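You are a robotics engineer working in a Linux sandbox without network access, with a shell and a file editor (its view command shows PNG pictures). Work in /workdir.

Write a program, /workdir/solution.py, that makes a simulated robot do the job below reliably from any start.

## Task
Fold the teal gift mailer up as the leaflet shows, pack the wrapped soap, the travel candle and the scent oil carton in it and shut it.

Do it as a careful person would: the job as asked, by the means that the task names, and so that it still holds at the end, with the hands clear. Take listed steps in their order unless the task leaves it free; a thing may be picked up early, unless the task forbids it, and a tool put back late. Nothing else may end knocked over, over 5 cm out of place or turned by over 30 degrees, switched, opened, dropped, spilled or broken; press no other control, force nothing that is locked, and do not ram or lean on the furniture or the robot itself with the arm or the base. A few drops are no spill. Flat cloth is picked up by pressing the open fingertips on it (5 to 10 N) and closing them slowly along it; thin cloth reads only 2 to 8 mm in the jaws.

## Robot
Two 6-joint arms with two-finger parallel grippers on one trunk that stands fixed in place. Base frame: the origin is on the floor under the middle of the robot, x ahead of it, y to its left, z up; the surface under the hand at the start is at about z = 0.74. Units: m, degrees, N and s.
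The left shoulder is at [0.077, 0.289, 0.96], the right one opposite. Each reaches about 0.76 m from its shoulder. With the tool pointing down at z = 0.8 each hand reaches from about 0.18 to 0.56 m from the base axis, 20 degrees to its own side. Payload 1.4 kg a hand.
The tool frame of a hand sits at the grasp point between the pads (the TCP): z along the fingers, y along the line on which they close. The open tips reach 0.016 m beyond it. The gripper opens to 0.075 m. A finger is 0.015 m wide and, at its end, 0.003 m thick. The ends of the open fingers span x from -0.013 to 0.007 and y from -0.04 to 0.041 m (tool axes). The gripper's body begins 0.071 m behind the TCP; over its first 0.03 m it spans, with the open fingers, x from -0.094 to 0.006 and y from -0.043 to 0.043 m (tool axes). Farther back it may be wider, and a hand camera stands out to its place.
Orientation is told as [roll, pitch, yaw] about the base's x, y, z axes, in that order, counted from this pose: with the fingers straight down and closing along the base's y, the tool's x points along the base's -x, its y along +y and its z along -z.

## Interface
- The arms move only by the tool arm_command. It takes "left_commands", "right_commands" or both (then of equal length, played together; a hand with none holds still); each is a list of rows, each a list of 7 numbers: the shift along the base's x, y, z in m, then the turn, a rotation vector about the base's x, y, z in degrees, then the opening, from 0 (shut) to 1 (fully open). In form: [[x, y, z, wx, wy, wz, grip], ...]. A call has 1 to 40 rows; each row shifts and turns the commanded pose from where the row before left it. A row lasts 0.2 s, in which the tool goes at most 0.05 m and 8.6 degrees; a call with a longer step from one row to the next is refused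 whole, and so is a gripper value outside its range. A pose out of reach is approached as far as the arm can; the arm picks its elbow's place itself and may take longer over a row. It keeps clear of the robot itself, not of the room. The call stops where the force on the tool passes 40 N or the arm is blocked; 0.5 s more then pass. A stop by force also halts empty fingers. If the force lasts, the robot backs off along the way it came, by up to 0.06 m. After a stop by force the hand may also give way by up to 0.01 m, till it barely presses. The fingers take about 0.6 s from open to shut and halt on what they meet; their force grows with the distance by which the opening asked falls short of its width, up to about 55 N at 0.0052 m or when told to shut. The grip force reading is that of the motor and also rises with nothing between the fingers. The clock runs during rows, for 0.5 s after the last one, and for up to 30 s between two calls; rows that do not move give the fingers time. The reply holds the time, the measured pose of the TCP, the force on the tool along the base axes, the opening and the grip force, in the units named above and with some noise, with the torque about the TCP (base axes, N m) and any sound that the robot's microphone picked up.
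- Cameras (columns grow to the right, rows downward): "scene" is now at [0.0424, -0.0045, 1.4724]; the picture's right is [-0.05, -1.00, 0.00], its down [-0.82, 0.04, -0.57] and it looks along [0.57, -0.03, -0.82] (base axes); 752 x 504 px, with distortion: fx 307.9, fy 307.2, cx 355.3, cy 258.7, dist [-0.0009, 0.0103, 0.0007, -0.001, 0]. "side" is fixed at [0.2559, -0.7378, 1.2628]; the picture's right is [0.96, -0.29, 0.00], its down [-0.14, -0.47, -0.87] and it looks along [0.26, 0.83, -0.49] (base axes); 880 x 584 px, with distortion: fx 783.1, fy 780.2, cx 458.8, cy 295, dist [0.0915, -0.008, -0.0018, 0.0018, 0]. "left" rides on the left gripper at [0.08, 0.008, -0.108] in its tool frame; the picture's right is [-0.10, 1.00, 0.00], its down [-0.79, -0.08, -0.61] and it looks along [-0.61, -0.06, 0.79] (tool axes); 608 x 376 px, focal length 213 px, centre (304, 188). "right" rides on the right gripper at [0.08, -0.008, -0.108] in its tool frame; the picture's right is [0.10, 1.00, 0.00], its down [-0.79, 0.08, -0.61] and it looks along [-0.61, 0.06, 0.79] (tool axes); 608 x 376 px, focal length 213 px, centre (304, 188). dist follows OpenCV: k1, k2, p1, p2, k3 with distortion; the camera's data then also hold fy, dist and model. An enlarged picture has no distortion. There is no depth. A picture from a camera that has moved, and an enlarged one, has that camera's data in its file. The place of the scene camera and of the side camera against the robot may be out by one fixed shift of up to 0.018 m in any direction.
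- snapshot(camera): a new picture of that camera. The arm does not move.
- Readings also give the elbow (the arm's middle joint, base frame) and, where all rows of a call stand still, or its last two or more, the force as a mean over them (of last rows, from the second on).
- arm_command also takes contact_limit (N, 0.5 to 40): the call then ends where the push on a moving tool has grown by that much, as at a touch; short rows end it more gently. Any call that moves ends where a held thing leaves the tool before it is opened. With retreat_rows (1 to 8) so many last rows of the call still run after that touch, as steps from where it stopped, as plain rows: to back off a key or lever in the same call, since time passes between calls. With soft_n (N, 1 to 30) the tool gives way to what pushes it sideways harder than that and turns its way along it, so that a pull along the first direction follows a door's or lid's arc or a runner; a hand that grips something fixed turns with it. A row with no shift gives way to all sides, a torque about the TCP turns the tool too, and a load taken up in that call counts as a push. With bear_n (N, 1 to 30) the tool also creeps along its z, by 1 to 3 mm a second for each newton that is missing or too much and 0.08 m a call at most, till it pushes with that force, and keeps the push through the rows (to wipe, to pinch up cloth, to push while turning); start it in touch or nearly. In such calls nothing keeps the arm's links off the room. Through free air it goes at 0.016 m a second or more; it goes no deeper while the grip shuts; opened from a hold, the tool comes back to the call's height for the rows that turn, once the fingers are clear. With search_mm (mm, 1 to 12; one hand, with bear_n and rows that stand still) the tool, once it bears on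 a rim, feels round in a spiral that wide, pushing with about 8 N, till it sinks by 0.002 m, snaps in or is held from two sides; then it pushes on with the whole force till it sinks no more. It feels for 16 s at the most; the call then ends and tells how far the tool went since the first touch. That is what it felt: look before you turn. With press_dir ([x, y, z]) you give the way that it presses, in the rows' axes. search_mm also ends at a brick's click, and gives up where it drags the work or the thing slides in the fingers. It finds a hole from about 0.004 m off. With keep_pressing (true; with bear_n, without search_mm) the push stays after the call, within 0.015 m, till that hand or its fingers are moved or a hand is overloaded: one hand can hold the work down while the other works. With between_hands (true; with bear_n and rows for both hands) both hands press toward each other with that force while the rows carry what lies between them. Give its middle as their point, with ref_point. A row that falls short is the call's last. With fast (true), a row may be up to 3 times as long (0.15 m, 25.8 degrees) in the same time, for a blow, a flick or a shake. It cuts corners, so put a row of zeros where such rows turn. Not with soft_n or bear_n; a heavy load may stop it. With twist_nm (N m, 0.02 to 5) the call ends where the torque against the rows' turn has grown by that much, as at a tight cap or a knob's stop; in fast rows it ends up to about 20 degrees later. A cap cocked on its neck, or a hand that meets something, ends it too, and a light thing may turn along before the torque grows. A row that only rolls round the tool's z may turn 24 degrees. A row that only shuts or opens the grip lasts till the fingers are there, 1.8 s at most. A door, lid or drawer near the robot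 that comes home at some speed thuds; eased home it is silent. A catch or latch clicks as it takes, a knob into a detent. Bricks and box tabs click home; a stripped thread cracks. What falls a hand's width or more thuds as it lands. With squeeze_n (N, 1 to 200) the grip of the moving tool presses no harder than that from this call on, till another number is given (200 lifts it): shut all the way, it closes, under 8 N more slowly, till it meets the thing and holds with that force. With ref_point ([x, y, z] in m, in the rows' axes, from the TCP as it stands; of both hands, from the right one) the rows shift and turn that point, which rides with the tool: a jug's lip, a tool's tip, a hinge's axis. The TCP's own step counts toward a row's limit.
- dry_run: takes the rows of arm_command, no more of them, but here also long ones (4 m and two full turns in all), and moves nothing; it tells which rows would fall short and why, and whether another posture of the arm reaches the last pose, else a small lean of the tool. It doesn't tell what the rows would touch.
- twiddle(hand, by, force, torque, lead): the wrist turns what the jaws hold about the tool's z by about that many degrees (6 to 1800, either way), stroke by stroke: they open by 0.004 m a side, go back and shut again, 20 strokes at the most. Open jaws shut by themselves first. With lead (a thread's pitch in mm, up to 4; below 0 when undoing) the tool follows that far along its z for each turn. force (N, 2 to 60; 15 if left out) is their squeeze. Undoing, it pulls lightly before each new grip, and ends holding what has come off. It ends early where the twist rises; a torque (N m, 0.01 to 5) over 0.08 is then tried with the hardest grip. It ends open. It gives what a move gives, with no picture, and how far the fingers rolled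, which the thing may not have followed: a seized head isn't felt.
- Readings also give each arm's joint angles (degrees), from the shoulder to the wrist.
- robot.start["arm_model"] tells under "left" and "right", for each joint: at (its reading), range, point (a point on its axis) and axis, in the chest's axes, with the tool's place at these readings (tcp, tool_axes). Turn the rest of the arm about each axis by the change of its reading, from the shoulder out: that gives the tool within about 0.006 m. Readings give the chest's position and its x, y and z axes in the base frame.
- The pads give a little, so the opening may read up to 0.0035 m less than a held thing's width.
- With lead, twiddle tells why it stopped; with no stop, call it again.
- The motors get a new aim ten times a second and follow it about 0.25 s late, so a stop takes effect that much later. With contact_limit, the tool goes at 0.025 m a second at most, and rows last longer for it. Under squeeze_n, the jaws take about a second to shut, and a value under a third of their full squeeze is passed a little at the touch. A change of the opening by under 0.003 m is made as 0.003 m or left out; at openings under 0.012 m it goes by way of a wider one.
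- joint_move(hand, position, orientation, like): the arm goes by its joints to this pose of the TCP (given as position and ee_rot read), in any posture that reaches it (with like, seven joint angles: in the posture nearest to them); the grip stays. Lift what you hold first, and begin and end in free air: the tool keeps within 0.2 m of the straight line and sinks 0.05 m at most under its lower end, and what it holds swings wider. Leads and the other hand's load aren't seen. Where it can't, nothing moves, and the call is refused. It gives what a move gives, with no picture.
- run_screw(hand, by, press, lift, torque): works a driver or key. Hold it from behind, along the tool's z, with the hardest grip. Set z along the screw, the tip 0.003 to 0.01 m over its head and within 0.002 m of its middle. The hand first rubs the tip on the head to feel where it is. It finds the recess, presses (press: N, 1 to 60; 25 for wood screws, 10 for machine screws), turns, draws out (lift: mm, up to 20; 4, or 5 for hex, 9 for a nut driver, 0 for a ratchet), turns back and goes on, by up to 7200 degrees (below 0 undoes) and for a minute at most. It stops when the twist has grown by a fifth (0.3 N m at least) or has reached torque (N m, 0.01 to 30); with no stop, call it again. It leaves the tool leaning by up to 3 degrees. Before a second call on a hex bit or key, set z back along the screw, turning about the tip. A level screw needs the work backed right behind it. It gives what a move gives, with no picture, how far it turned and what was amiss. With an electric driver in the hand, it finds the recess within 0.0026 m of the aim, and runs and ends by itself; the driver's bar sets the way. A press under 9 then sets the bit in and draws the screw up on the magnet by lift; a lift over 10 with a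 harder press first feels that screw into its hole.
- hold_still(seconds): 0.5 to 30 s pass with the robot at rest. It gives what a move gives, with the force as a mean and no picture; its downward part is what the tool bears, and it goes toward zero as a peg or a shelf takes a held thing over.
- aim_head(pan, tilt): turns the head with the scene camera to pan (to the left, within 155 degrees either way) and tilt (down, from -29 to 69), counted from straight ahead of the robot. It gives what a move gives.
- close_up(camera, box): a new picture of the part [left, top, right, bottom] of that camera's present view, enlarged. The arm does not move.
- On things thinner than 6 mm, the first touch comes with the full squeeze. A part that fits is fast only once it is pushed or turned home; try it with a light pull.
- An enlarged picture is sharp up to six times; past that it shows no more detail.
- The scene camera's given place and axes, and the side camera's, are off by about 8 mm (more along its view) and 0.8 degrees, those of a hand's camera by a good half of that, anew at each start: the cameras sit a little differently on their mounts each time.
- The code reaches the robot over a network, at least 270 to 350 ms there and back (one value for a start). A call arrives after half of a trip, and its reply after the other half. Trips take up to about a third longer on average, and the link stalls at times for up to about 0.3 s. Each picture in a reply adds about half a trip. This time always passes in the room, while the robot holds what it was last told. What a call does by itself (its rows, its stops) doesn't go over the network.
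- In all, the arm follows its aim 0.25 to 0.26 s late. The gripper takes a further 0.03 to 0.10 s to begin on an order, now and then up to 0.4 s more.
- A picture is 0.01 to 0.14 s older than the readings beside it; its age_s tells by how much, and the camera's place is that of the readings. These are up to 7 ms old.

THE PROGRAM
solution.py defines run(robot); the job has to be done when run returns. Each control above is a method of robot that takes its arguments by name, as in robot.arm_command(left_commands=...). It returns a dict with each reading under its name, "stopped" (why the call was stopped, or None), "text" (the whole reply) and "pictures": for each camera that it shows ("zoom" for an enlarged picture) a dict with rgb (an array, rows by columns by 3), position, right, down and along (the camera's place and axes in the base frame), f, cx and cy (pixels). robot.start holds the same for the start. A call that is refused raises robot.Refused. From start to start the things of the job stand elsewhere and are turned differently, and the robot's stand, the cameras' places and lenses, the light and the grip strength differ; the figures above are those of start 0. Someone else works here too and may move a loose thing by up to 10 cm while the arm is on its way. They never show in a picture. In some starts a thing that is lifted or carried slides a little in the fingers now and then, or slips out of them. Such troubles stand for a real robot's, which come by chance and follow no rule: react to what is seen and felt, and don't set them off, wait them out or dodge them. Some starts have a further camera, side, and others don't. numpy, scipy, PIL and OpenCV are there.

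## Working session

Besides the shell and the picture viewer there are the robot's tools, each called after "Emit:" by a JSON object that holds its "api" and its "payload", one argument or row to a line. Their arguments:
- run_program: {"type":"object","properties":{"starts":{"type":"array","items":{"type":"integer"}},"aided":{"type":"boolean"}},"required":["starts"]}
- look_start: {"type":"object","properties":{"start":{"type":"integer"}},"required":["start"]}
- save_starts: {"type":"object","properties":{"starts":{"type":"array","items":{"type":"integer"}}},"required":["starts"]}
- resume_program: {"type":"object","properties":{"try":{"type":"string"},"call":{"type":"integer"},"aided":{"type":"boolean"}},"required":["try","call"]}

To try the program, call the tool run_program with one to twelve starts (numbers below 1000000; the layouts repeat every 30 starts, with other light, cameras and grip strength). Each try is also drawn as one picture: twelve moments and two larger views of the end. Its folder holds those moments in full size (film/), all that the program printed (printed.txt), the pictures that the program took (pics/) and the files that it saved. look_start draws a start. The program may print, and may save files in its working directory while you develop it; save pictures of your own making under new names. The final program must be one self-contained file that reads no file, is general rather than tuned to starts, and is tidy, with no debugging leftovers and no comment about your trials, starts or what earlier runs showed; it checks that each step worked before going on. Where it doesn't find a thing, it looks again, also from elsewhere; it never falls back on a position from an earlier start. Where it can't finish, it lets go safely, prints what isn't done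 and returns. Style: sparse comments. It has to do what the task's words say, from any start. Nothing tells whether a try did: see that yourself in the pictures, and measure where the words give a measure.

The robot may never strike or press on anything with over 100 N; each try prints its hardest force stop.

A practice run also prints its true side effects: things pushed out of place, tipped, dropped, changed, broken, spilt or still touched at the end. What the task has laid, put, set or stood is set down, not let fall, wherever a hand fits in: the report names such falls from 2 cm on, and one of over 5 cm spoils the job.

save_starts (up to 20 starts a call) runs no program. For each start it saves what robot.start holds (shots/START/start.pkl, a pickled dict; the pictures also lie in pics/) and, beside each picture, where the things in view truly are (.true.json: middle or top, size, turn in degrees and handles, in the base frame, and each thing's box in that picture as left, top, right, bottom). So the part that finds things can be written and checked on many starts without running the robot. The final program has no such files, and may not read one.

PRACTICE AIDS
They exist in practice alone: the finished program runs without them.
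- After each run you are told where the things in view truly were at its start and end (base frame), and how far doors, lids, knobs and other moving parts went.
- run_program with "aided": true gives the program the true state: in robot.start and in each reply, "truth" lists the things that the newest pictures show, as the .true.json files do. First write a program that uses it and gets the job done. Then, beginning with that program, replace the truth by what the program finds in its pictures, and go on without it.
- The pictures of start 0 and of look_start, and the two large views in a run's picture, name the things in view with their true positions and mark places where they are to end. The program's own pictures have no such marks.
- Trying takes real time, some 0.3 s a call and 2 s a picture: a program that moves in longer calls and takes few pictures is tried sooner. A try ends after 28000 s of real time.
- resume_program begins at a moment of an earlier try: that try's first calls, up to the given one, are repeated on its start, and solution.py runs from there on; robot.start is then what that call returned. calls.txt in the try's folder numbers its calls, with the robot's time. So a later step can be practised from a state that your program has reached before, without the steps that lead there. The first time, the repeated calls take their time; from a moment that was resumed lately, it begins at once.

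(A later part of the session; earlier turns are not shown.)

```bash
        return Way(m.at(along, 85 * side, height) + side * rot[:, 1] * (4.5 * cos(tilt) + 20 * sin(tilt)), rot, 0,
                   -16 * EZ, m.way(side * squeeze * 35 * min(1, tilt / 3), 0, 0))

    def wall_lean(self, side):
        return self.easiest(side, (27, 33, 39), lambda b: [self.shearing(side, b, tilt) for tilt in (0, 17)])

    def shear_home(self, side, lean, squeeze):
        """With the jaws astride a rolled wall: pinch it, drive the tabs into their slots and let go."""
        hands, before = self.hands, self.hands.clicks
        hands.move({side: self.astride(side, lean, 9, 24, 3).but(gap=0)}, squeeze_n=squeeze, rest=4)
        along, _, height = self.mailer.local(hands.tip(side))
        tr(self, f'pinched {hands.gap(side):.1f}', side, fresh=True)  # dev
        if not 6 < hands.gap(side) < 13:
            raise Halted('the side wall is not in the jaws')
        for tilt in (0, 9, 14, 18, 22):
            hands.move({side: self.shearing(side, lean, tilt, along, height, squeeze)}, step=5, rest=1)
            tr(self, f'tilt {tilt} {hands.gap(side):.1f}', side, fresh=True)  # dev
            if self.tabs[side] + hands.clicks - before >= 2:
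                break
        self.tabs[side] += hands.clicks - before
        loose = self.shearing(side, lean, tilt, along, height, 0).but(gap=18 + tilt, force=-2 * EZ)
        hands.move({side: [loose] * 2 + [self.astride(side, lean, *step) for step in (
            (36, 30, 0, 6), (44, 60, 0, 12), (50, 125, 0, 15))]}, step=12, squeeze_n=200)
        self.mailer.angles.update({('outer', side): 90, ('top', side): 80, ('inner', side): 100})

    def roll_side(self, side):
        m, hands = self.mailer, self.hands
        self.hold(-side, (-10, -58 * side), [(b, -a * side, 0) for b, a in ((23, 15), (23, 28), (32, 20), (38, 30))], 18)
        self.confirm()
        lean, first = self.wall_lean(side), sum(m.angles[name, side] for name in ('outer', 'top', 'inner'))
        start = self.rolling(side, first, lean).but(force=0 * EZ)
        if first < 30:
            start.tip = m.at(0, 197 * side, jut(start.rot, -EZ) + 1.5)
            self.travel(side, start.but(m.way(0, 18 * side, 0)))
        else:
            self.travel(side, start.but(m.way(0, 25 * side * sin(first), -25 * cos(first))), height=130)
        hands.move({side: start}, step=10)
        last = max(195, 125 + m.angles['top', side] + m.angles['inner', side])
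        hands.move({side: [self.rolling(side, a, lean) for a in np.arange(last, first + 4, -7.8)[::-1]]}, step=15)
        tr(self, 'rolled', side, fresh=True)  # dev
        hands.move({side: [self.astride(side, lean, *step) for step in (
            (34, 44, 4, 8), (27, 34, 3.5), (22, 28, 3.5), (13, 27, 3))]}, step=5)
        tr(self, f'astride {hands.gap(side):.1f}', side, fresh=True)  # dev
        self.shear_home(side, lean, 36)
        self.lift_off(-side, height=80)

    def seat_side(self, side):
        """Another go at the tabs of a wall that stands but has not clicked home."""
        lean = self.wall_lean(side)
        self.travel(side, self.astride(side, lean, 30, 80, 0, 10), height=110)
        self.hands.move({side: self.astride(side, lean, 30, 20, 0, 10)}, step=12)
        self.shear_home(side, lean, 55)


E
cat > src/i.py <<'E'
# ---------------------------------------------------------------- packing

BOARD = 9.0


class Good:
    """One of the goods: its size, the grip it can take, its place in the box, and where it is now."""

    def __init__(self, name, size, squeeze, slot):
        self.name, self.size, self.squeeze, self.slot = name, vec(*size), squeeze, slot
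        self.round = size[0] == size[1]
        self.foot, self.heading = None, 0.0

    def grasp(self, foot, heading, lean, tilt=0.0):
        """Jaws round the good, leaning back along its length and tilted across it."""
        rot = turn(EZ, heading) @ turn(EX, tilt) @ posture(lean)
        low = 4 + jut(rot, -EZ) + abs(rot[2, 1]) * self.size[1] / 2
        return Way(foot + turn(EZ, heading) @ vec(3, 0, low), rot)


class Packer(Builder):
    def setting_down(self, good, mailer):
        """The ways in which a good can be set in its place."""
        foot, heading = mailer.at(-3, good.slot, CARD), mailer.place[2]
        if good.round:
            return [good.grasp(foot, heading + 90 + swing, 22, tilt) for swing, tilt in ((0, 0), (-10, -6))]
        return [good.grasp(foot, heading, lean, 8 if good.slot > 30 else tilt)
                for lean, tilt in ((30, 0), (35, 6))]

    def taking(self, good):
        """The best grasp where the good lies, with its margin of reach."""
        arm = self.hands.arms[RIGHT]
        out = good.foot - arm.points[0]
        if good.round:
            options = [(np.degrees(np.arctan2(out[1], out[0])) + swing, lean, 0)
                       for lean in (22, 29) for swing in (0, 30, -30, 60, -60)]
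        else:
            options = [(wrap(good.heading, 180) + flip, lean, tilt) for tilt in (0, 5, -5, 9, -9)
                       for lean in (30, 35) for flip in (0, 180)]

        def ways(option):
            way = good.grasp(good.foot, *option)
            return [way, way.but(50 * EZ)]

        best = ways(self.easiest(RIGHT, options, ways))
        return best[0], min(map(arm.margin, best))

    def pull_nearer(self, good):
        """Draw a good that is too far off to be grasped toward the robot, by its far top edge."""
        arm = self.hands.arms[RIGHT]
        out = good.foot - arm.points[0]
        heading = np.degrees(np.arctan2(out[1], out[0]))
        if not good.round:
            heading += wrap(good.heading + 90 - heading, 180)
        along = turn(EZ, heading) @ EX
        distance = np.clip(np.hypot(*out[:2]) - 490, 30, 180)

        def ways(lean):
            rot = turn(EZ, heading) @ posture(lean)
            hook = Way(good.foot + (good.size[1] / 2 + 20) * along + (good.size[2] - 5) * EZ, rot, 0.5 * good.size[0])
            return [hook.but(22 * EZ - 8 * along), hook, hook.but(-(distance + 8) * along)]

        above, hook, end = ways(self.easiest(RIGHT, (30, 36, 42, 47), ways))
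        self.travel(RIGHT, above, height=60)
        self.hands.move({RIGHT: [hook, hook, end, end.but(8 * along), end.but(8 * along + 50 * EZ)]}, step=10)

    def pack(self, good):
        m, hands = self.mailer, self.hands
        way, margin = self.taking(good)
        if margin < 2:
            return self.pull_nearer(good)
        width = good.size[1]
        way.gap = min(FULL_GAP, width + 30)
        self.travel(RIGHT, way.but(50 * EZ), height=90)
        hands.move({RIGHT: way}, step=12, rest=1)
        tr(self, 'around', RIGHT)  # dev
        hands.move({RIGHT: way.but(gap=0)}, squeeze_n=good.squeeze, rest=8)
        say('  gripped', hands.gap(RIGHT), hands.state['right_finger_force'], way.tip - hands.tip(RIGHT))  # dev
        if abs(hands.gap(RIGHT) - width + 1) > 5:
            raise Halted(f'the {good.name} is not in the jaws')
        hands.carrying = True
        goal = self.easiest(RIGHT, self.setting_down(good, m), lambda w: [w, w.but(68 * EZ)])
        inward = m.way(0, -0.1 * good.slot, 0)
        beside = goal.but(m.way(-25, -175 - good.slot, 42))
        hands.move({RIGHT: [way.but(36 * EZ, gap=0), beside, beside.but(26 * EZ), goal.but(68 * EZ + inward)]},
                   step=22, rest=2)
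        hands.trim(RIGHT)
        if abs(hands.gap(RIGHT) - width + 1) > 5:
            raise Halted(f'the {good.name} has slipped')
        hands.move({RIGHT: [goal.but(32 * EZ + inward), goal.but(28 * EZ), goal.but(force=-1.5 * EZ)]}, step=8, rest=2)
        tr(self, f'set {hands.gap(RIGHT):.1f} {m.local(goal.tip)}', RIGHT)  # dev
        hands.carrying = False
        hands.move({RIGHT: goal.but(gap=width + 6)}, rest=3)
        hands.move({RIGHT: [goal.but(shift, gap=width + 6) for shift in (25 * EZ, m.way(-15, 0, 80))]},
                   step=15, squeeze_n=200)


E
cat > src/j.py <<'E'
# ---------------------------------------------------------------- shutting

# How the hand stands (swing toward the robot, rise over the table) at each angle of a wing.
WING_STROKE = [(0, 8, 30), (60, 20, 32), (90, 25, 35), (120, 40, 38), (160, 60, 40)]
# The angles of lid and tuck flap on their way into the box.
TUCKING = [(4, 60), (10, 82), (20, 98), (34, 106), (48, 110), (60, 110), (68, 108), (76, 102)]


class Closer(Packer):
    def at_wing(self, side, angle, rest, extra=0.0, clear=0.0):
        name, (angles, *leans) = ('wing', side), np.array(WING_STROKE).T
        rot = self.mailer.rot @ slant(side, *(np.interp(angle, angles, lean) for lean in leans))
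        push = moment(name, angle, rest) / 38
        shape = self.mailer.folded({name: angle, 'lid': self.mailer.angles['lid'] + 3 * push * cos(angle)})
        return behind(shape, name, (160, 120 * side), rot, push + extra, 0, clear)

    def fold_wing(self, side, peak=160):
        m = self.mailer
        self.grip_wall(-side, 12)
        self.confirm()
        rest = m.angles['wing', side]
        start, after = self.at_wing(side, rest - 8, rest, clear=10), max(rest, rest_after(peak))
        self.travel(side, start.but(-60 * start.rot[:, 2]), height=130)
        self.hands.move({side: start}, step=20)
        self.sweep(side, lambda a, extra: self.at_wing(side, a, rest, extra),
                   np.linspace(rest, peak, int((peak - rest) / 28) + 2), most=1.5)
        tr(self, 'peak', side, -side, fresh=True)  # dev
        ways = [self.at_wing(side, after + k * (peak - after), after, 0, clear)
                for k, clear in ((0.7, 0), (0.4, 2), (0.1, 6), (-0.15, 10))]
        self.hands.move({side: ways + [ways[-1].but(m.way(-20, 70 * side, 30))]}, step=20)
        self.let_go_wall(-side)
        m.angles['wing', side] = after

    def on_tuck(self, side, angle, aside, reach=12.0, push=0.0):
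        """Jaws astride the tuck flap, come from its free edge."""
        m = self.mailer
        axes, shift = m.folded({'tuck': angle}).frames()['tuck']
        rot = axes @ turn(EY, 90) @ posture(0, side * aside, -90 * side)
        return Way(axes @ vec(212.3 + reach, 25 * side, CARD / 2) + shift, rot, 0,
                   m.way(push / 104, 0, 0), m.way(0, -push, 0))

    def fold_tuck(self, peak=72):
        m, hands, rest = self.mailer, self.hands, self.mailer.angles['tuck']

        def ways(side, aside):
            return [self.on_tuck(side, rest, aside, 65), self.on_tuck(side, peak, aside, 12, 160)]

        side, aside = max(((s, a) for s in SIDES for a in (35, 45)),
                          key=lambda option: min(map(hands.arms[option[0]].margin, ways(*option))))
        self.grip_wall(-side, 12)
        self.confirm()
        self.travel(side, self.on_tuck(side, rest, aside, 65).but(gap=30), height=240)
        hands.move({side: self.on_tuck(side, rest, aside).but(gap=30)}, step=15)
        hands.move({side: self.on_tuck(side, rest, aside).but(gap=6)}, rest=3)
        tr(self, f'astride {hands.gap(side):.1f}', side, fresh=True)  # dev
        for a in np.linspace(rest, peak, 5)[1:]:  # dev
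            hands.move({side: self.on_tuck(side, a, aside, 12, moment('tuck', a, rest)).but(gap=6)}, step=12)  # dev
            tr(self, f'tuck {a:.0f}', side, fresh=True)  # dev
        after = rest_after(peak)
        hands.move({side: [self.on_tuck(side, a, aside, 12, moment('tuck', a, after)).but(gap=6)
                           for a in np.linspace(peak, after, 4)]}, step=12)
        hands.move({side: [self.on_tuck(side, after, aside, reach).but(gap=30) for reach in (12, 12, 75)]}, step=15)
        self.let_go_wall(-side)
        m.angles['tuck'] = after

    def over_corner(self, side, lid, tuck, rest, aside):
        """One fingertip on the tuck flap and the other on the lid."""
        m = self.mailer
        shape, rot = m.folded({'lid': lid, 'tuck': tuck}), m.rot @ posture(8, side * aside, -90 * side)
        reach = np.interp(lid, (20, 60, 76), (38, 28, 18))
        front = behind(shape, 'tuck', (212.3 + reach, 20 * side), rot, moment('tuck', tuck, rest) / reach)
        across, (axes, shift) = rot[:, 1] * np.sign(rot[:, 1] @ m.way(1, 0, 0)), shape.frames()['lid']
        gap = min(FULL_GAP, ((front.tip - shift) @ axes[:, 2] + jut(rot, axes[:, 2])) / -(across @ axes[:, 2]))
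        lever = (axes @ vec(108.7, 0, 0) + shift - front.tip)
        lacking = moment('lid', lid, 0) + np.cross(lever, front.force) @ m.way(0, -1, 0)
        return front.but(across * gap / 2, gap=gap,
                         force=front.force + np.interp(lid, (20, 45), (0, 1)) * lacking / 45 * axes[:, 2])

    def tuck_in(self):
        m, hands, rest = self.mailer, self.hands, self.mailer.angles['tuck']
        side, aside = max(((s, a) for s in SIDES for a in (30, 42)), key=lambda option: min(
            hands.arms[option[0]].margin(self.over_corner(option[0], *step, rest, option[1]))
            for step in (TUCKING[0], TUCKING[-1])))
        start = self.over_corner(side, m.angles['lid'], rest, rest, aside).but(force=0 * EZ)
        self.travel(side, start.but(12 * EZ), height=240)
        extra = np.zeros(3)
        for step in TUCKING:
            way = self.over_corner(side, *step, rest, aside)
            for _ in range(3):
                hands.move({side: way.but(force=way.force + extra)}, step=8)
                lag = way.tip - hands.tip(side)
                extra = np.clip(extra + 0.15 * lag, -4, 4)
                tr(self, f'{step} gap {way.gap:.0f} lag {lag @ m.rot} extra {extra @ m.rot}', side, fresh=True)  # dev
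                if np.linalg.norm(lag) < 5:
                    break

    def press_lid(self):
        pass


class Job(Closer):
    pass
E
python3 - <<'E'
s=open('/workdir/src/f.py').read()
s=s.replace('''    def corrected(self, picture):''','''    def withdraw(self, side):
        """Let go and back the hand out along its fingers."""
        hands = self.hands
        way = Way(*hands.pose(side), hands.gaps[side])
        if hands.gap(side) > way.gap + 1.5:
            way.gap = hands.gap(side) + 14
        out = way.but(-60 * way.rot[:, 2])
        hands.move({side: [way] * 3 + [out, out.but(max(0, TABLE + 100 - out.tip[2]) * EZ)]}, step=25, squeeze_n=200)

    def corrected(self, picture):''').replace('''        self.mailer = self.scene = None
''','''        self.mailer = self.scene = None
        self.tabs = {s: 0 for s in SIDES}
''')
s=s.rstrip('\n')+'''

    def look(self):
        dev_look(self)

    def confirm(self):
        dev_look(self)


'''
open('/workdir/src/f.py','w').write(s)
s=open('/workdir/src/dev.py').read()
a=s.index("def tr(j,tag,*sides):"); b=s.index("from scipy.spatial import cKDTree"); s=s[:a]+s[b:]
a=s.index("def tr(j,tag,*sides,off=0):"); b=s.index("def dev_look")
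s=s[:a]+'''VERBOSE=[1]; SHOWN={}
def news(j):
    a=true_angles(j); out={k:v for k,v in a.items() if abs(v-SHOWN.get(k,0))>0.8}; SHOWN.update(out)
    return ' '.join(f'{short(k)}={v:.0f}' for k,v in out.items())
def tr(j,tag,*sides,fresh=False):
    if not VERBOSE[0]: return
    m=j.mailer; h=j.hands; hg=hand_gap(*[Way(*h.told[s],h.gaps[s]) for s in SIDES])
    if fresh and j.robot.truth: j.picture_of(m)
    print(' ',tag,' '.join(f'{NAME[s][0]}:{m.local(h.tip(s)).round()} F{h.force(s)@m.rot}' for s in sides),'|',news(j),'|',true_place(j) if j.robot.truth and fresh else '',f'HANDS {hg:.0f}' if hg<40 else '')
def trace(j,tag,side,way):
    if VERBOSE[0]>1: tr(j,f'{tag} lag {(way.tip-j.hands.tip(side))@j.mailer.rot}',side,fresh=VERBOSE[0]>2)
def true_good(j,g):
    t=j.robot.truth[g.name]; off=j.offset
    g.foot=vec(1e3*t['centre'][0]+off[0],1e3*t['centre'][1]+off[1],1e3*t['foot_top_z'][0]); g.heading=t['yaw']+off[2]
'''+s[b:]
s=s.replace("say('look',j.robot.n,j.mailer.place,*fit,'|',fmt(ta),'|',j.mailer.place-true_place(j))","say('look',j.robot.n,j.mailer.place,*fit,'|',news(j),'|',j.mailer.place-true_place(j))")
s=s.replace("j.scene=new(View,d['scene'])","vars(j).setdefault('tabs',{1:0,-1:0}); j.scene=new(View,d['scene'])")
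s=s.replace("odd+=[l for l in r.get('text','').split('\\n') if 'click' in l or 'thud' in l or 'sound' in l or 'heard' in l][:2]\n","pass\n")
open('/workdir/src/dev.py','w').write(s)
s=open('/workdir/off.py').read().replace('(cls or Builder)','(cls or Job)'); open('/workdir/off.py','w').write(s)
E
cat > mock.py <<'E'
from off import *
class MockHands(Hands):
    def __init__(s,robot): super().__init__(robot); s.log=[]; s.at={k:Way((250,k*440,920),DOWN) for k in SIDES}; s.tag=''; s.g=8.8
    def move(s,paths,step=35,rest=0,**o):
        paths={k:p if isinstance(p,list) else [p] for k,p in paths.items()}
        for i in range(max(map(len,paths.values()))):
            for k,p in paths.items():
                s.at[k]=p[min(i,len(p)-1)]; s.gaps[k]=s.at[k].gap
            for k in paths: s.log.append((s.tag,k,s.at[k],s.at[-k]))
    def pose(s,k): return s.at[k].tip,s.at[k].rot
    def gap(s,k): return s.g
    def trim(s,k): pass
    def force(s,k): return np.zeros(3)
import off
off.VERBOSE[0]=0; off.say=lambda *a:None; off.dev_look=lambda j:None
def mock(place,state={}):
    j=job(place); j.hands=MockHands(j.robot); j.mailer.angles.update(state); return j
def worst(j):
    out={}
    for i,(tag,k,w,_) in enumerate(j.hands.log):
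        g=j.hands.arms[k].margin(w)
        if g<out.get(tag,(99,))[0]: out[tag]=(g,k,j.mailer.local(w.tip).round().astype(int).tolist())
    return out
def do(j,tag,f,*a):
    j.hands.tag=tag; f(*a); j.hands.tag='park'; j.hands.at={k:j.home(k) for k in SIDES}
def make_box(j):
    m=j.mailer
    m.angles['front']=8; do(j,'pryF',j.pry_front); m.angles['front']=22
    do(j,'raise',j.raise_back); do(j,'front',j.fold_front); do(j,'back',j.fold_back)
    do(j,'earR',j.fold_ears,RIGHT,80); do(j,'earL',j.fold_ears,LEFT,80); do(j,'square',j.square_walls)
    for s in (RIGHT,LEFT): do(j,'pry'+NAME[s][0],j.pry_side,s); do(j,'roll'+NAME[s][0],j.roll_side,s)
BOX={'front':88,'back':88,**{(e,s):90 for e in('front ear','back ear','outer') for s in SIDES},**{('top',s):80 for s in SIDES},**{('inner',s):100 for s in SIDES}}
def shut(j):
    for s in SIDES: do(j,'wing'+NAME[s][0],j.fold_wing,s)
    do(j,'tuck',j.fold_tuck); do(j,'close',j.tuck_in)
E
python3 - <<'E'
from mock import *
for p in ((415,100,5),(415,190,6),(430,240,5),(410,280,5),(390,190,6),(450,190,6),(415,190,20),(415,190,-10)):
    j=mock(p); make_box(j); print(p,' '.join(f'{t}:{g:.0f}'+(f'{NAME[k][0]}{at}' if g<6 else '') for t,(g,k,at) in worst(j).items()).replace(', ',','))
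for p in ((420,0,0),(420,80,0),(420,160,0),(420,160,15),(420,220,10)):
    j=mock(p,BOX); shut(j); print(p,' '.join(f'{t}:{g:.0f}'+(f'{NAME[k][0]}{at}' if g<6 else '') for t,(g,k,at) in worst(j).items()).replace(', ',','))
E
```

```text
Traceback (most recent call last):
  File "<stdin>", line 3, in <module>
  File "/workdir/mock.py", line 17, in mock
    j=job(place); j.hands=MockHands(j.robot); j.mailer.angles.update(state); return j
                          ~~~~~~~~~^^^^^^^^^
  File "/workdir/mock.py", line 3, in __init__
    def __init__(s,robot): super().__init__(robot); s.log=[]; s.at={k:Way((250,k*440,920),DOWN) for k in SIDES}; s.tag=''; s.g=8.8
                           ~~~~~~~~~~~~~~~~^^^^^^^
  File "<string>", line 114, in __init__
  File "/workdir/mock.py", line 11, in gap
    def gap(s,k): return s.g
                         ^^^
AttributeError: 'MockHands' object has no attribute 'g'
```

```bash
cd /workdir; ls; wc -l src/*.py mock.py off.py; cat mk.sh
```

```text
__pycache__
an1.py
arm1.py
arm2.py
arm3.py
cam.py
camfit.pkl
geo1.py
geo2.py
geo3.py
last.sh
lay.py
mk.sh
mock.py
mont.py
off.py
p.sh
pics
runs
shots
solution.py
src
src_ctx5
start0
t_cal.py
tips1.py
tl.py
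top.py
   63 src/a.py
  207 src/b.py
   77 src/base0.py
  106 src/c.py
  183 src/d.py
   95 src/dev.py
   70 src/e.py
  127 src/f.py
  157 src/g.py
  231 src/h.py
   97 src/i.py
  102 src/j.py
   46 src/kin0.py
   35 mock.py
   39 off.py
 1635 total
cd /workdir; cat $(ls src/?.py) src/dev.py - > solution.py; python3 -m py_compile solution.py && echo built
```

```bash
cd /workdir; cat src/a.py src/b.py src/c.py
```

```text
"""Fold the gift mailer, pack the three goods and shut it.

Lengths are in mm, angles in degrees, forces in N. The mailer's own frame has its origin on
the table under the middle of the base, X toward the lid and Y to the left.
"""
import re

import cv2
import numpy as np
from scipy.ndimage import map_coordinates
from scipy.spatial.transform import Rotation

TABLE = 740.0
LEFT, RIGHT = 1, -1
SIDES = (LEFT, RIGHT)
NAME = {LEFT: 'left', RIGHT: 'right'}
EX, EY, EZ = np.eye(3)
DOWN = np.diag([-1.0, 1.0, -1.0])


class GiveUp(Exception):
    """The job cannot be carried on."""


class Halted(Exception):
    """A step did not go as planned and has to be begun again."""


def vec(*values):
    return np.array(values, float)


def sin(angle):
    return np.sin(np.radians(angle))


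def cos(angle):
    return np.cos(np.radians(angle))


def unit(v):
    return np.asarray(v, float) / np.linalg.norm(v)


def wrap(angle, period=360):
    return (angle + period / 2) % period - period / 2


def turn(axis, angle):
    """Rotation matrix about a unit axis."""
    x, y, z = axis
    k = np.array([[0, -z, y], [z, 0, -x], [-y, x, 0]])
    return np.eye(3) + sin(angle) * k + (1 - cos(angle)) * k @ k


def from_rotvec(v):
    return Rotation.from_rotvec(v, degrees=True).as_matrix()


def to_rotvec(rot):
    return Rotation.from_matrix(rot).as_rotvec(degrees=True)


# ---------------------------------------------------------------- arms

JOINTS = [0, 1, 3, 4, 5, 6]
STIFFNESS = np.radians([80e3, 80e3, 80e3, 10e3, 10e3, 10e3])  # N mm per degree
FRICTION = vec(400, 600, 600, 80, 80, 80)  # N mm
GIVE = 0.08  # how much the links yield under load, as a share of what the motors show
TIP = vec(-2.5, 0, 16)  # middle of the fingers' end, in the tool frame
FULL_GAP = 75.0


class Arm:
    """Kinematics of one arm: as the motors read it, and as it truly stands."""

    def __init__(self, start, side):
        model = start['arm_model'][NAME[side]]
        chest = np.array(start['chest position'])
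        self.side = side
        self.zero = np.array(model['at'])[JOINTS]
        self.range = np.array(model['range'])[JOINTS]
        self.points = 1e3 * (np.array(model['point'])[JOINTS] + chest)
        self.axes = [unit(a) for a in np.array(model['axis'])[JOINTS]]
        self.tcp = 1e3 * (np.array(model['tcp']) + chest)
        self.tool = Rotation.from_matrix(np.array(model['tool_axes']).T).as_matrix()
        self.offsets, self.shift = np.zeros(6), np.zeros(3)
        self.lens_turn, self.lens_shift = np.zeros(3), np.zeros(3)

    def read(self, q):
        """Fingertip, tool axes, Jacobian (per degree) and joint places for these joint angles."""
        rot, move, axes, points = np.eye(3), np.zeros(3), [], []
        for axis, point, angle in zip(self.axes, self.points, q - self.zero):
            axes.append(rot @ axis)
            points.append(rot @ point + move)
            step = turn(axis, angle)
            move = move + rot @ (point - step @ point)
            rot = rot @ step
        axes, points = np.array(axes), np.array(points)
        tip = rot @ (self.tcp + self.tool @ TIP) + move
        jacobian = np.vstack([np.radians(np.cross(axes, tip - points).T), axes.T])
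        return tip, rot @ self.tool, jacobian, points

    def true(self, q):
        tip, rot, jacobian, points = self.read(q + self.offsets)
        return tip + self.shift, rot, jacobian, points + self.shift

    def solve(self, model, tip, rot, q):
        """Joint angles at which the model comes nearest to a pose, and by how much it misses."""
        q, scale = np.array(q, float), vec(1, 1, 1, 4, 4, 4)
        for _ in range(30):
            at, axes, jacobian, _ = model(q)
            error = scale * np.r_[tip - at, to_rotvec(rot @ axes.T)]
            if abs(error).max() < 0.01:
                break
            jacobian = scale[:, None] * jacobian
            step = np.linalg.solve(jacobian.T @ jacobian + 1e-3 * np.eye(6), jacobian.T @ error)
            q = np.clip(q + step * min(1, 25 / abs(step).max()), *self.range.T)
        return q, abs(error).max()

    def guess(self, tip):
        out = tip - self.points[0]
        swing = -self.side * np.degrees(np.arctan2(out[1], out[0]))
        return vec(swing, 35, 90, 40, 90, swing)

    def aim(self, way):
        """The joint angles to command so that the hand stands at the waypoint and exerts its force."""
        q, miss = self.solve(self.true, way.tip, way.rot, self.guess(way.tip))
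        jacobian = self.true(q)[2]
        torque = np.degrees(jacobian[:3].T) @ way.force + jacobian[3:].T @ way.moment
        return q + (1 + GIVE) * torque / STIFFNESS, miss

    def margin(self, way):
        """How comfortably a waypoint is reached, roughly in degrees; negative if it is not."""
        q, miss = self.aim(way)
        if miss > 0.5:
            return -miss / 5
        tip, rot, _, points = self.read(q)
        upper, lower = points[2] - points[1], points[3] - points[2]
        bend = np.degrees(np.arccos(unit(upper) @ unit(lower)))
        body = [tip + rot @ p for p in ([105, 0, -140], [-42, 0, -110], [-42, 0, -210])] + [points[3]]
        slab = min(max(p[0] - 140, p[2] - 880) - r for p, r in zip(body, (25, 65, 40, 45)))
        pole = min(np.hypot(*p[:2]) for p in body) - 130
        return min((q - self.range[:, 0]).min(), (self.range[:, 1] - q).min(), bend - 15, slab / 2, pole / 2)


class Way:
    """A waypoint: true fingertip place, tool axes, finger gap, and the load to exert there."""

    def __init__(self, tip, rot, gap=0.0, force=(0, 0, 0), moment=(0, 0, 0)):
        self.tip, self.rot, self.gap = np.array(tip, float), rot, gap
        self.force, self.moment = np.array(force, float), np.array(moment, float)

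    def but(self, shift=0.0, **changes):
        return Way(**{**vars(self), 'tip': self.tip + shift, **changes})


def difference(start, end):
    """The shift of the TCP and the turn that lead from one pose to another."""
    return np.r_[end[0] - start[0] - (end[1] - start[1]) @ TIP, to_rotvec(end[1] @ start[1].T)]


def between(start, end, share):
    return start[0] + share * (end[0] - start[0]), from_rotvec(share * to_rotvec(end[1] @ start[1].T)) @ start[1]


class Hands:
    """Moves both hands by true poses, and keeps track of what the robot was told."""

    carrying, clicks = False, 0

    def __init__(self, robot):
        self.robot = robot
        self.state = dict(robot.start)
        self.arms = {s: Arm(robot.start, s) for s in SIDES}
        self.told = {s: self.reading(s) for s in SIDES}
        self.gaps = {s: self.gap(s) for s in SIDES}
        self.trims = {s: 1 for s in SIDES}
        self.goals = {}

    def note(self, reply):
        self.state.update(reply)
        self.clicks += str(reply.get('heard')).count('click')
        return reply

    def reading(self, side):
        rot = Rotation.from_euler('xyz', self.state[NAME[side] + '_ee_rot'], degrees=True).as_matrix() @ DOWN
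        return 1e3 * np.array(self.state[NAME[side] + '_position']) + rot @ TIP, rot

    def gap(self, side):
        return min(FULL_GAP, 1e3 * self.state[NAME[side] + '_finger_gap'])

    def joints(self, side):
        arm = self.arms[side]
        return arm.solve(arm.read, *self.reading(side), np.array(self.state[NAME[side] + '_joint angles'])[JOINTS])[0]

    def lag(self, side):
        arm, q = self.arms[side], self.joints(side)
        return q, arm.solve(arm.read, *self.told[side], q)[0] - q

    def pose(self, side):
        q, lag = self.lag(side)
        return self.arms[side].true(q - GIVE * lag)[:2]

    def tip(self, side):
        return self.pose(side)[0]

    def force(self, side):
        """What the fingertip exerts, from how far the soft joints lag behind their aim."""
        q, lag = self.lag(side)
        lever = np.degrees(self.arms[side].true(q)[2][:3].T)
        return np.linalg.lstsq(lever / FRICTION[:, None], STIFFNESS * lag / FRICTION, rcond=None)[0]

    def rows(self, paths, step):
        """The commanded poses and gaps, row by row, each with the number of its waypoint."""
        rows, poses = [], dict(self.told)
        for leg in range(max(map(len, paths.values()))):
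            ways = {s: path[min(leg, len(path) - 1)] for s, path in paths.items()}
            ends = {s: self.arms[s].read(self.arms[s].aim(way)[0])[:2] for s, way in ways.items()}
            steps = [difference(poses[s], ends[s]) for s in paths]
            count = int(max(max(np.linalg.norm(d[:3]) / step, np.linalg.norm(d[3:]) / 8) for d in steps)) + 1
            rows += [(leg, {s: (between(poses[s], ends[s], (k + 1) / count), np.clip(ways[s].gap, 0, FULL_GAP))
                            for s in paths}) for k in range(count)]
            poses.update(ends)
        return rows

    def play(self, rows, **options):
        """One call of the robot. Returns how many rows were done, and why it ended early if it did."""
        sides, commands = list(rows[0][1]), {}
        poses = {s: [self.told[s]] + [row[s][0] for _, row in rows] for s in sides}
        for s in sides:
            commands[NAME[s] + '_commands'] = [
                [*(difference(a, b) / [1e3, 1e3, 1e3, 1, 1, 1]).tolist(), float(row[s][1] / FULL_GAP)]
                for a, b, (_, row) in zip(poses[s], poses[s][1:], rows)]
        idle = {s: self.reading(s) for s in SIDES if s not in sides}
        reply = self.note(self.robot.arm_command(**commands, **options))
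        short = {s: why for s in sides for key, why in reply.items() if key.startswith(NAME[s] + ' hand out of reach')}
        trouble = reply['stopped'] or ' '.join(short.values())
        numbers = re.findall(r'row (\d+)', trouble)
        done = min([int(n) for n in numbers] + [len(rows)])
        for s in sides:
            self.told[s], self.gaps[s] = rows[done - 1][1][s]
        for s, why in short.items():
            length = np.linalg.norm(difference(*poses[s][done - 1:done + 1])[:3])
            lack = 1e3 * float((re.findall(r'short by ([\d.]+) m', why) or [0])[0])
            self.told[s], self.trims[s] = between(*poses[s][done - 1:done + 1], max(0, 1 - lack / (length + 0.1))), 0
        for s in SIDES if reply['stopped'] else ():
            self.told[s], self.trims[s] = idle.get(s) or self.reading(s), 0
        return done, trouble

    def move(self, paths, step=35.0, rest=0, **options):
        """Play a path (or one waypoint) for each hand named."""
        paths = {s: p if isinstance(p, list) else [p] for s, p in paths.items()}
        self.goals.update({s: path[-1] for s, path in paths.items()})
        rows = self.rows(paths, step)
        rows += rows[-1:] * rest
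        for first in range(0, len(rows), 40):
            done, trouble = self.play(rows[first:first + 40], **options)
            if 'left the tool' in trouble and not self.carrying:
                # Card sliding out of open jaws stops the call and takes the load off both hands.
                leg = rows[first + done - 1][0]
                return self.move({s: paths.get(s, [])[leg:] or self.goals[s] for s in self.goals}, step, rest, **options)
            if trouble:
                raise Halted(trouble)

    def trim(self, side):
        """With the hand at rest in free air, correct the record of what it was told."""
        self.trims[side] += 1
        self.told[side] = between(self.told[side], self.reading(side), max(1 / self.trims[side], 0.1))

# ---------------------------------------------------------------- the mailer

CARD = 2.5


class Panel:
    """A rigid piece of the blank. Its outline is given flat, and it folds up about its crease."""

    def __init__(self, parent, crease, outward, outline, creased, holes=()):
        self.parent = parent
        self.crease = vec(*crease, CARD / 2)
        self.outward = vec(*outward, 0)
        self.axis = np.cross(self.outward, EZ)
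        outline = np.array(outline, float)
        hull = cv2.convexHull(outline.astype('float32'))[:, 0].astype(float)
        sides = np.roll(hull, -1, 0) - hull
        self.normals = sides[:, ::-1] * [1, -1] / np.linalg.norm(sides, axis=1)[:, None]
        self.limits = (self.normals * hull).sum(1)
        self.outline = np.c_[outline, np.full(len(outline), CARD / 2)]
        marks = []
        for loop, sign in [(outline, 1)] + [(np.array(h, float), -1) for h in holes]:
            sign *= np.sign(cv2.contourArea(loop.astype('float32'), True))
            for i, (a, b) in enumerate(zip(loop, np.roll(loop, -1, 0))):
                length = np.linalg.norm(b - a)
                normal = sign * (b - a)[::-1] * [1, -1] / length
                count = int(length / 5) if length > 6 else 0
                cut = loop is not outline or i not in creased
                marks += [[*(a + (b - a) * (k + 0.5) / count), CARD / 2, *normal, 0, cut] for k in range(count)]
        self.marks = np.array(marks).reshape(-1, 7)


def both_halves(half):
    return half + [(x, -y) for x, y in half[::-1]]


def make_panels():
    slots = [[(a * 17, b * 84.7), (a * 39.7, b * 84.7), (a * 39.7, b * 89.4), (a * 17, b * 89.4)]
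             for a in (1, -1) for b in (1, -1)]
    panels = {
        'base': Panel(None, (0, 0), (1, 0), both_halves([(-54.1, 93.3), (54.1, 93.3)]), range(4), slots),
        'front': Panel('base', (-54.1, 0), (-1, 0), both_halves(
            [(-54.1, 91.1), (-108.7, 91.1), (-108.7, 10.8), (-103.3, 9.4), (-98.6, 3.5)]), (0, 8, 9)),
        'back': Panel('base', (54.1, 0), (1, 0), both_halves([(54.1, 91.1), (109.3, 91.1)]), range(4)),
        'lid': Panel('back', (108.7, 0), (1, 0), both_halves([(108.7, 83), (213.5, 83)]), range(4)),
        'tuck': Panel('lid', (212.3, 0), (1, 0), both_halves(
            [(212.3, 77.6), (239, 77.6), (248, 75.8), (255.3, 71), (260, 63.7), (261.8, 55)]), (11,))}
    ear = [(57.3, 89.8), (57.3, 136.3), (61, 140.2), (91.2, 140.2), (105.3, 115), (107, 89.8)]
    for side in SIDES:
        for name, parent, crease, outline, creased in (
                ('front ear', 'front', 89.8, [(-x, y) for x, y in ear], (5,)),
                ('back ear', 'back', 89.8, ear, (5,)),
                ('outer', 'base', 93.3, [(55.3, 93.3), (55.3, 149.5), (-55.3, 149.5), (-55.3, 93.3)], (1, 3)),
                ('top', ('outer', side), 148.2, [(51, 148.2), (51, 156.3), (-51, 156.3), (-51, 148.2)], (1, 3)),
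                ('inner', ('top', side), 155.1, [
                    (51, 155.1), (48.4, 208.8), (38.5, 208.8), (17.5, 208.8), (-17.5, 208.8), (-38.5, 208.8),
                    (-48.4, 208.8), (-51, 155.1)], (2, 4, 7)),
                ('wing', 'lid', 81.7, [
                    (111.3, 81.7), (112.5, 90), (116, 97), (121.5, 104.5), (130, 112.5), (141.5, 120),
                    (155.3, 128.3), (190.6, 128.3), (206.7, 81.7)], (8,))):
            panels[name, side] = Panel(
                parent, (0, side * crease), (0, side), [(x, side * y) for x, y in outline], creased)
    return panels


PANELS = make_panels()


class Mailer:
    """Where the mailer lies (x, y, heading) and how far each crease is folded."""

    def __init__(self, place, angles=None):
        self.place = np.array(place, float)
        self.angles = dict(angles or {name: 0.0 for name in PANELS})

    def folded(self, changes):
        return Mailer(self.place, {**self.angles, **changes})

    @property
    def rot(self):
        return turn(EZ, self.place[2])

    def at(self, *point):
        return vec(*self.place[:2], TABLE) + self.rot @ vec(*point)

    def way(self, *direction):
        return self.rot @ vec(*direction)

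    def local(self, point):
        return (point - self.at(0, 0, 0)) @ self.rot

    def frames(self):
        """For each panel, the rotation and shift that take its flat outline into the room."""
        frames = {'base': (self.rot, self.at(0, 0, 0))}
        for name, panel in PANELS.items():
            if panel.parent:
                rot, shift = frames[panel.parent]
                fold = turn(panel.axis, self.angles[name])
                frames[name] = rot @ fold, shift + rot @ (panel.crease - fold @ panel.crease)
        return frames


def carried_by(name):
    """A panel and all that hangs on it."""
    return [name] + [n for child, p in PANELS.items() if p.parent == name for n in carried_by(child)]
```

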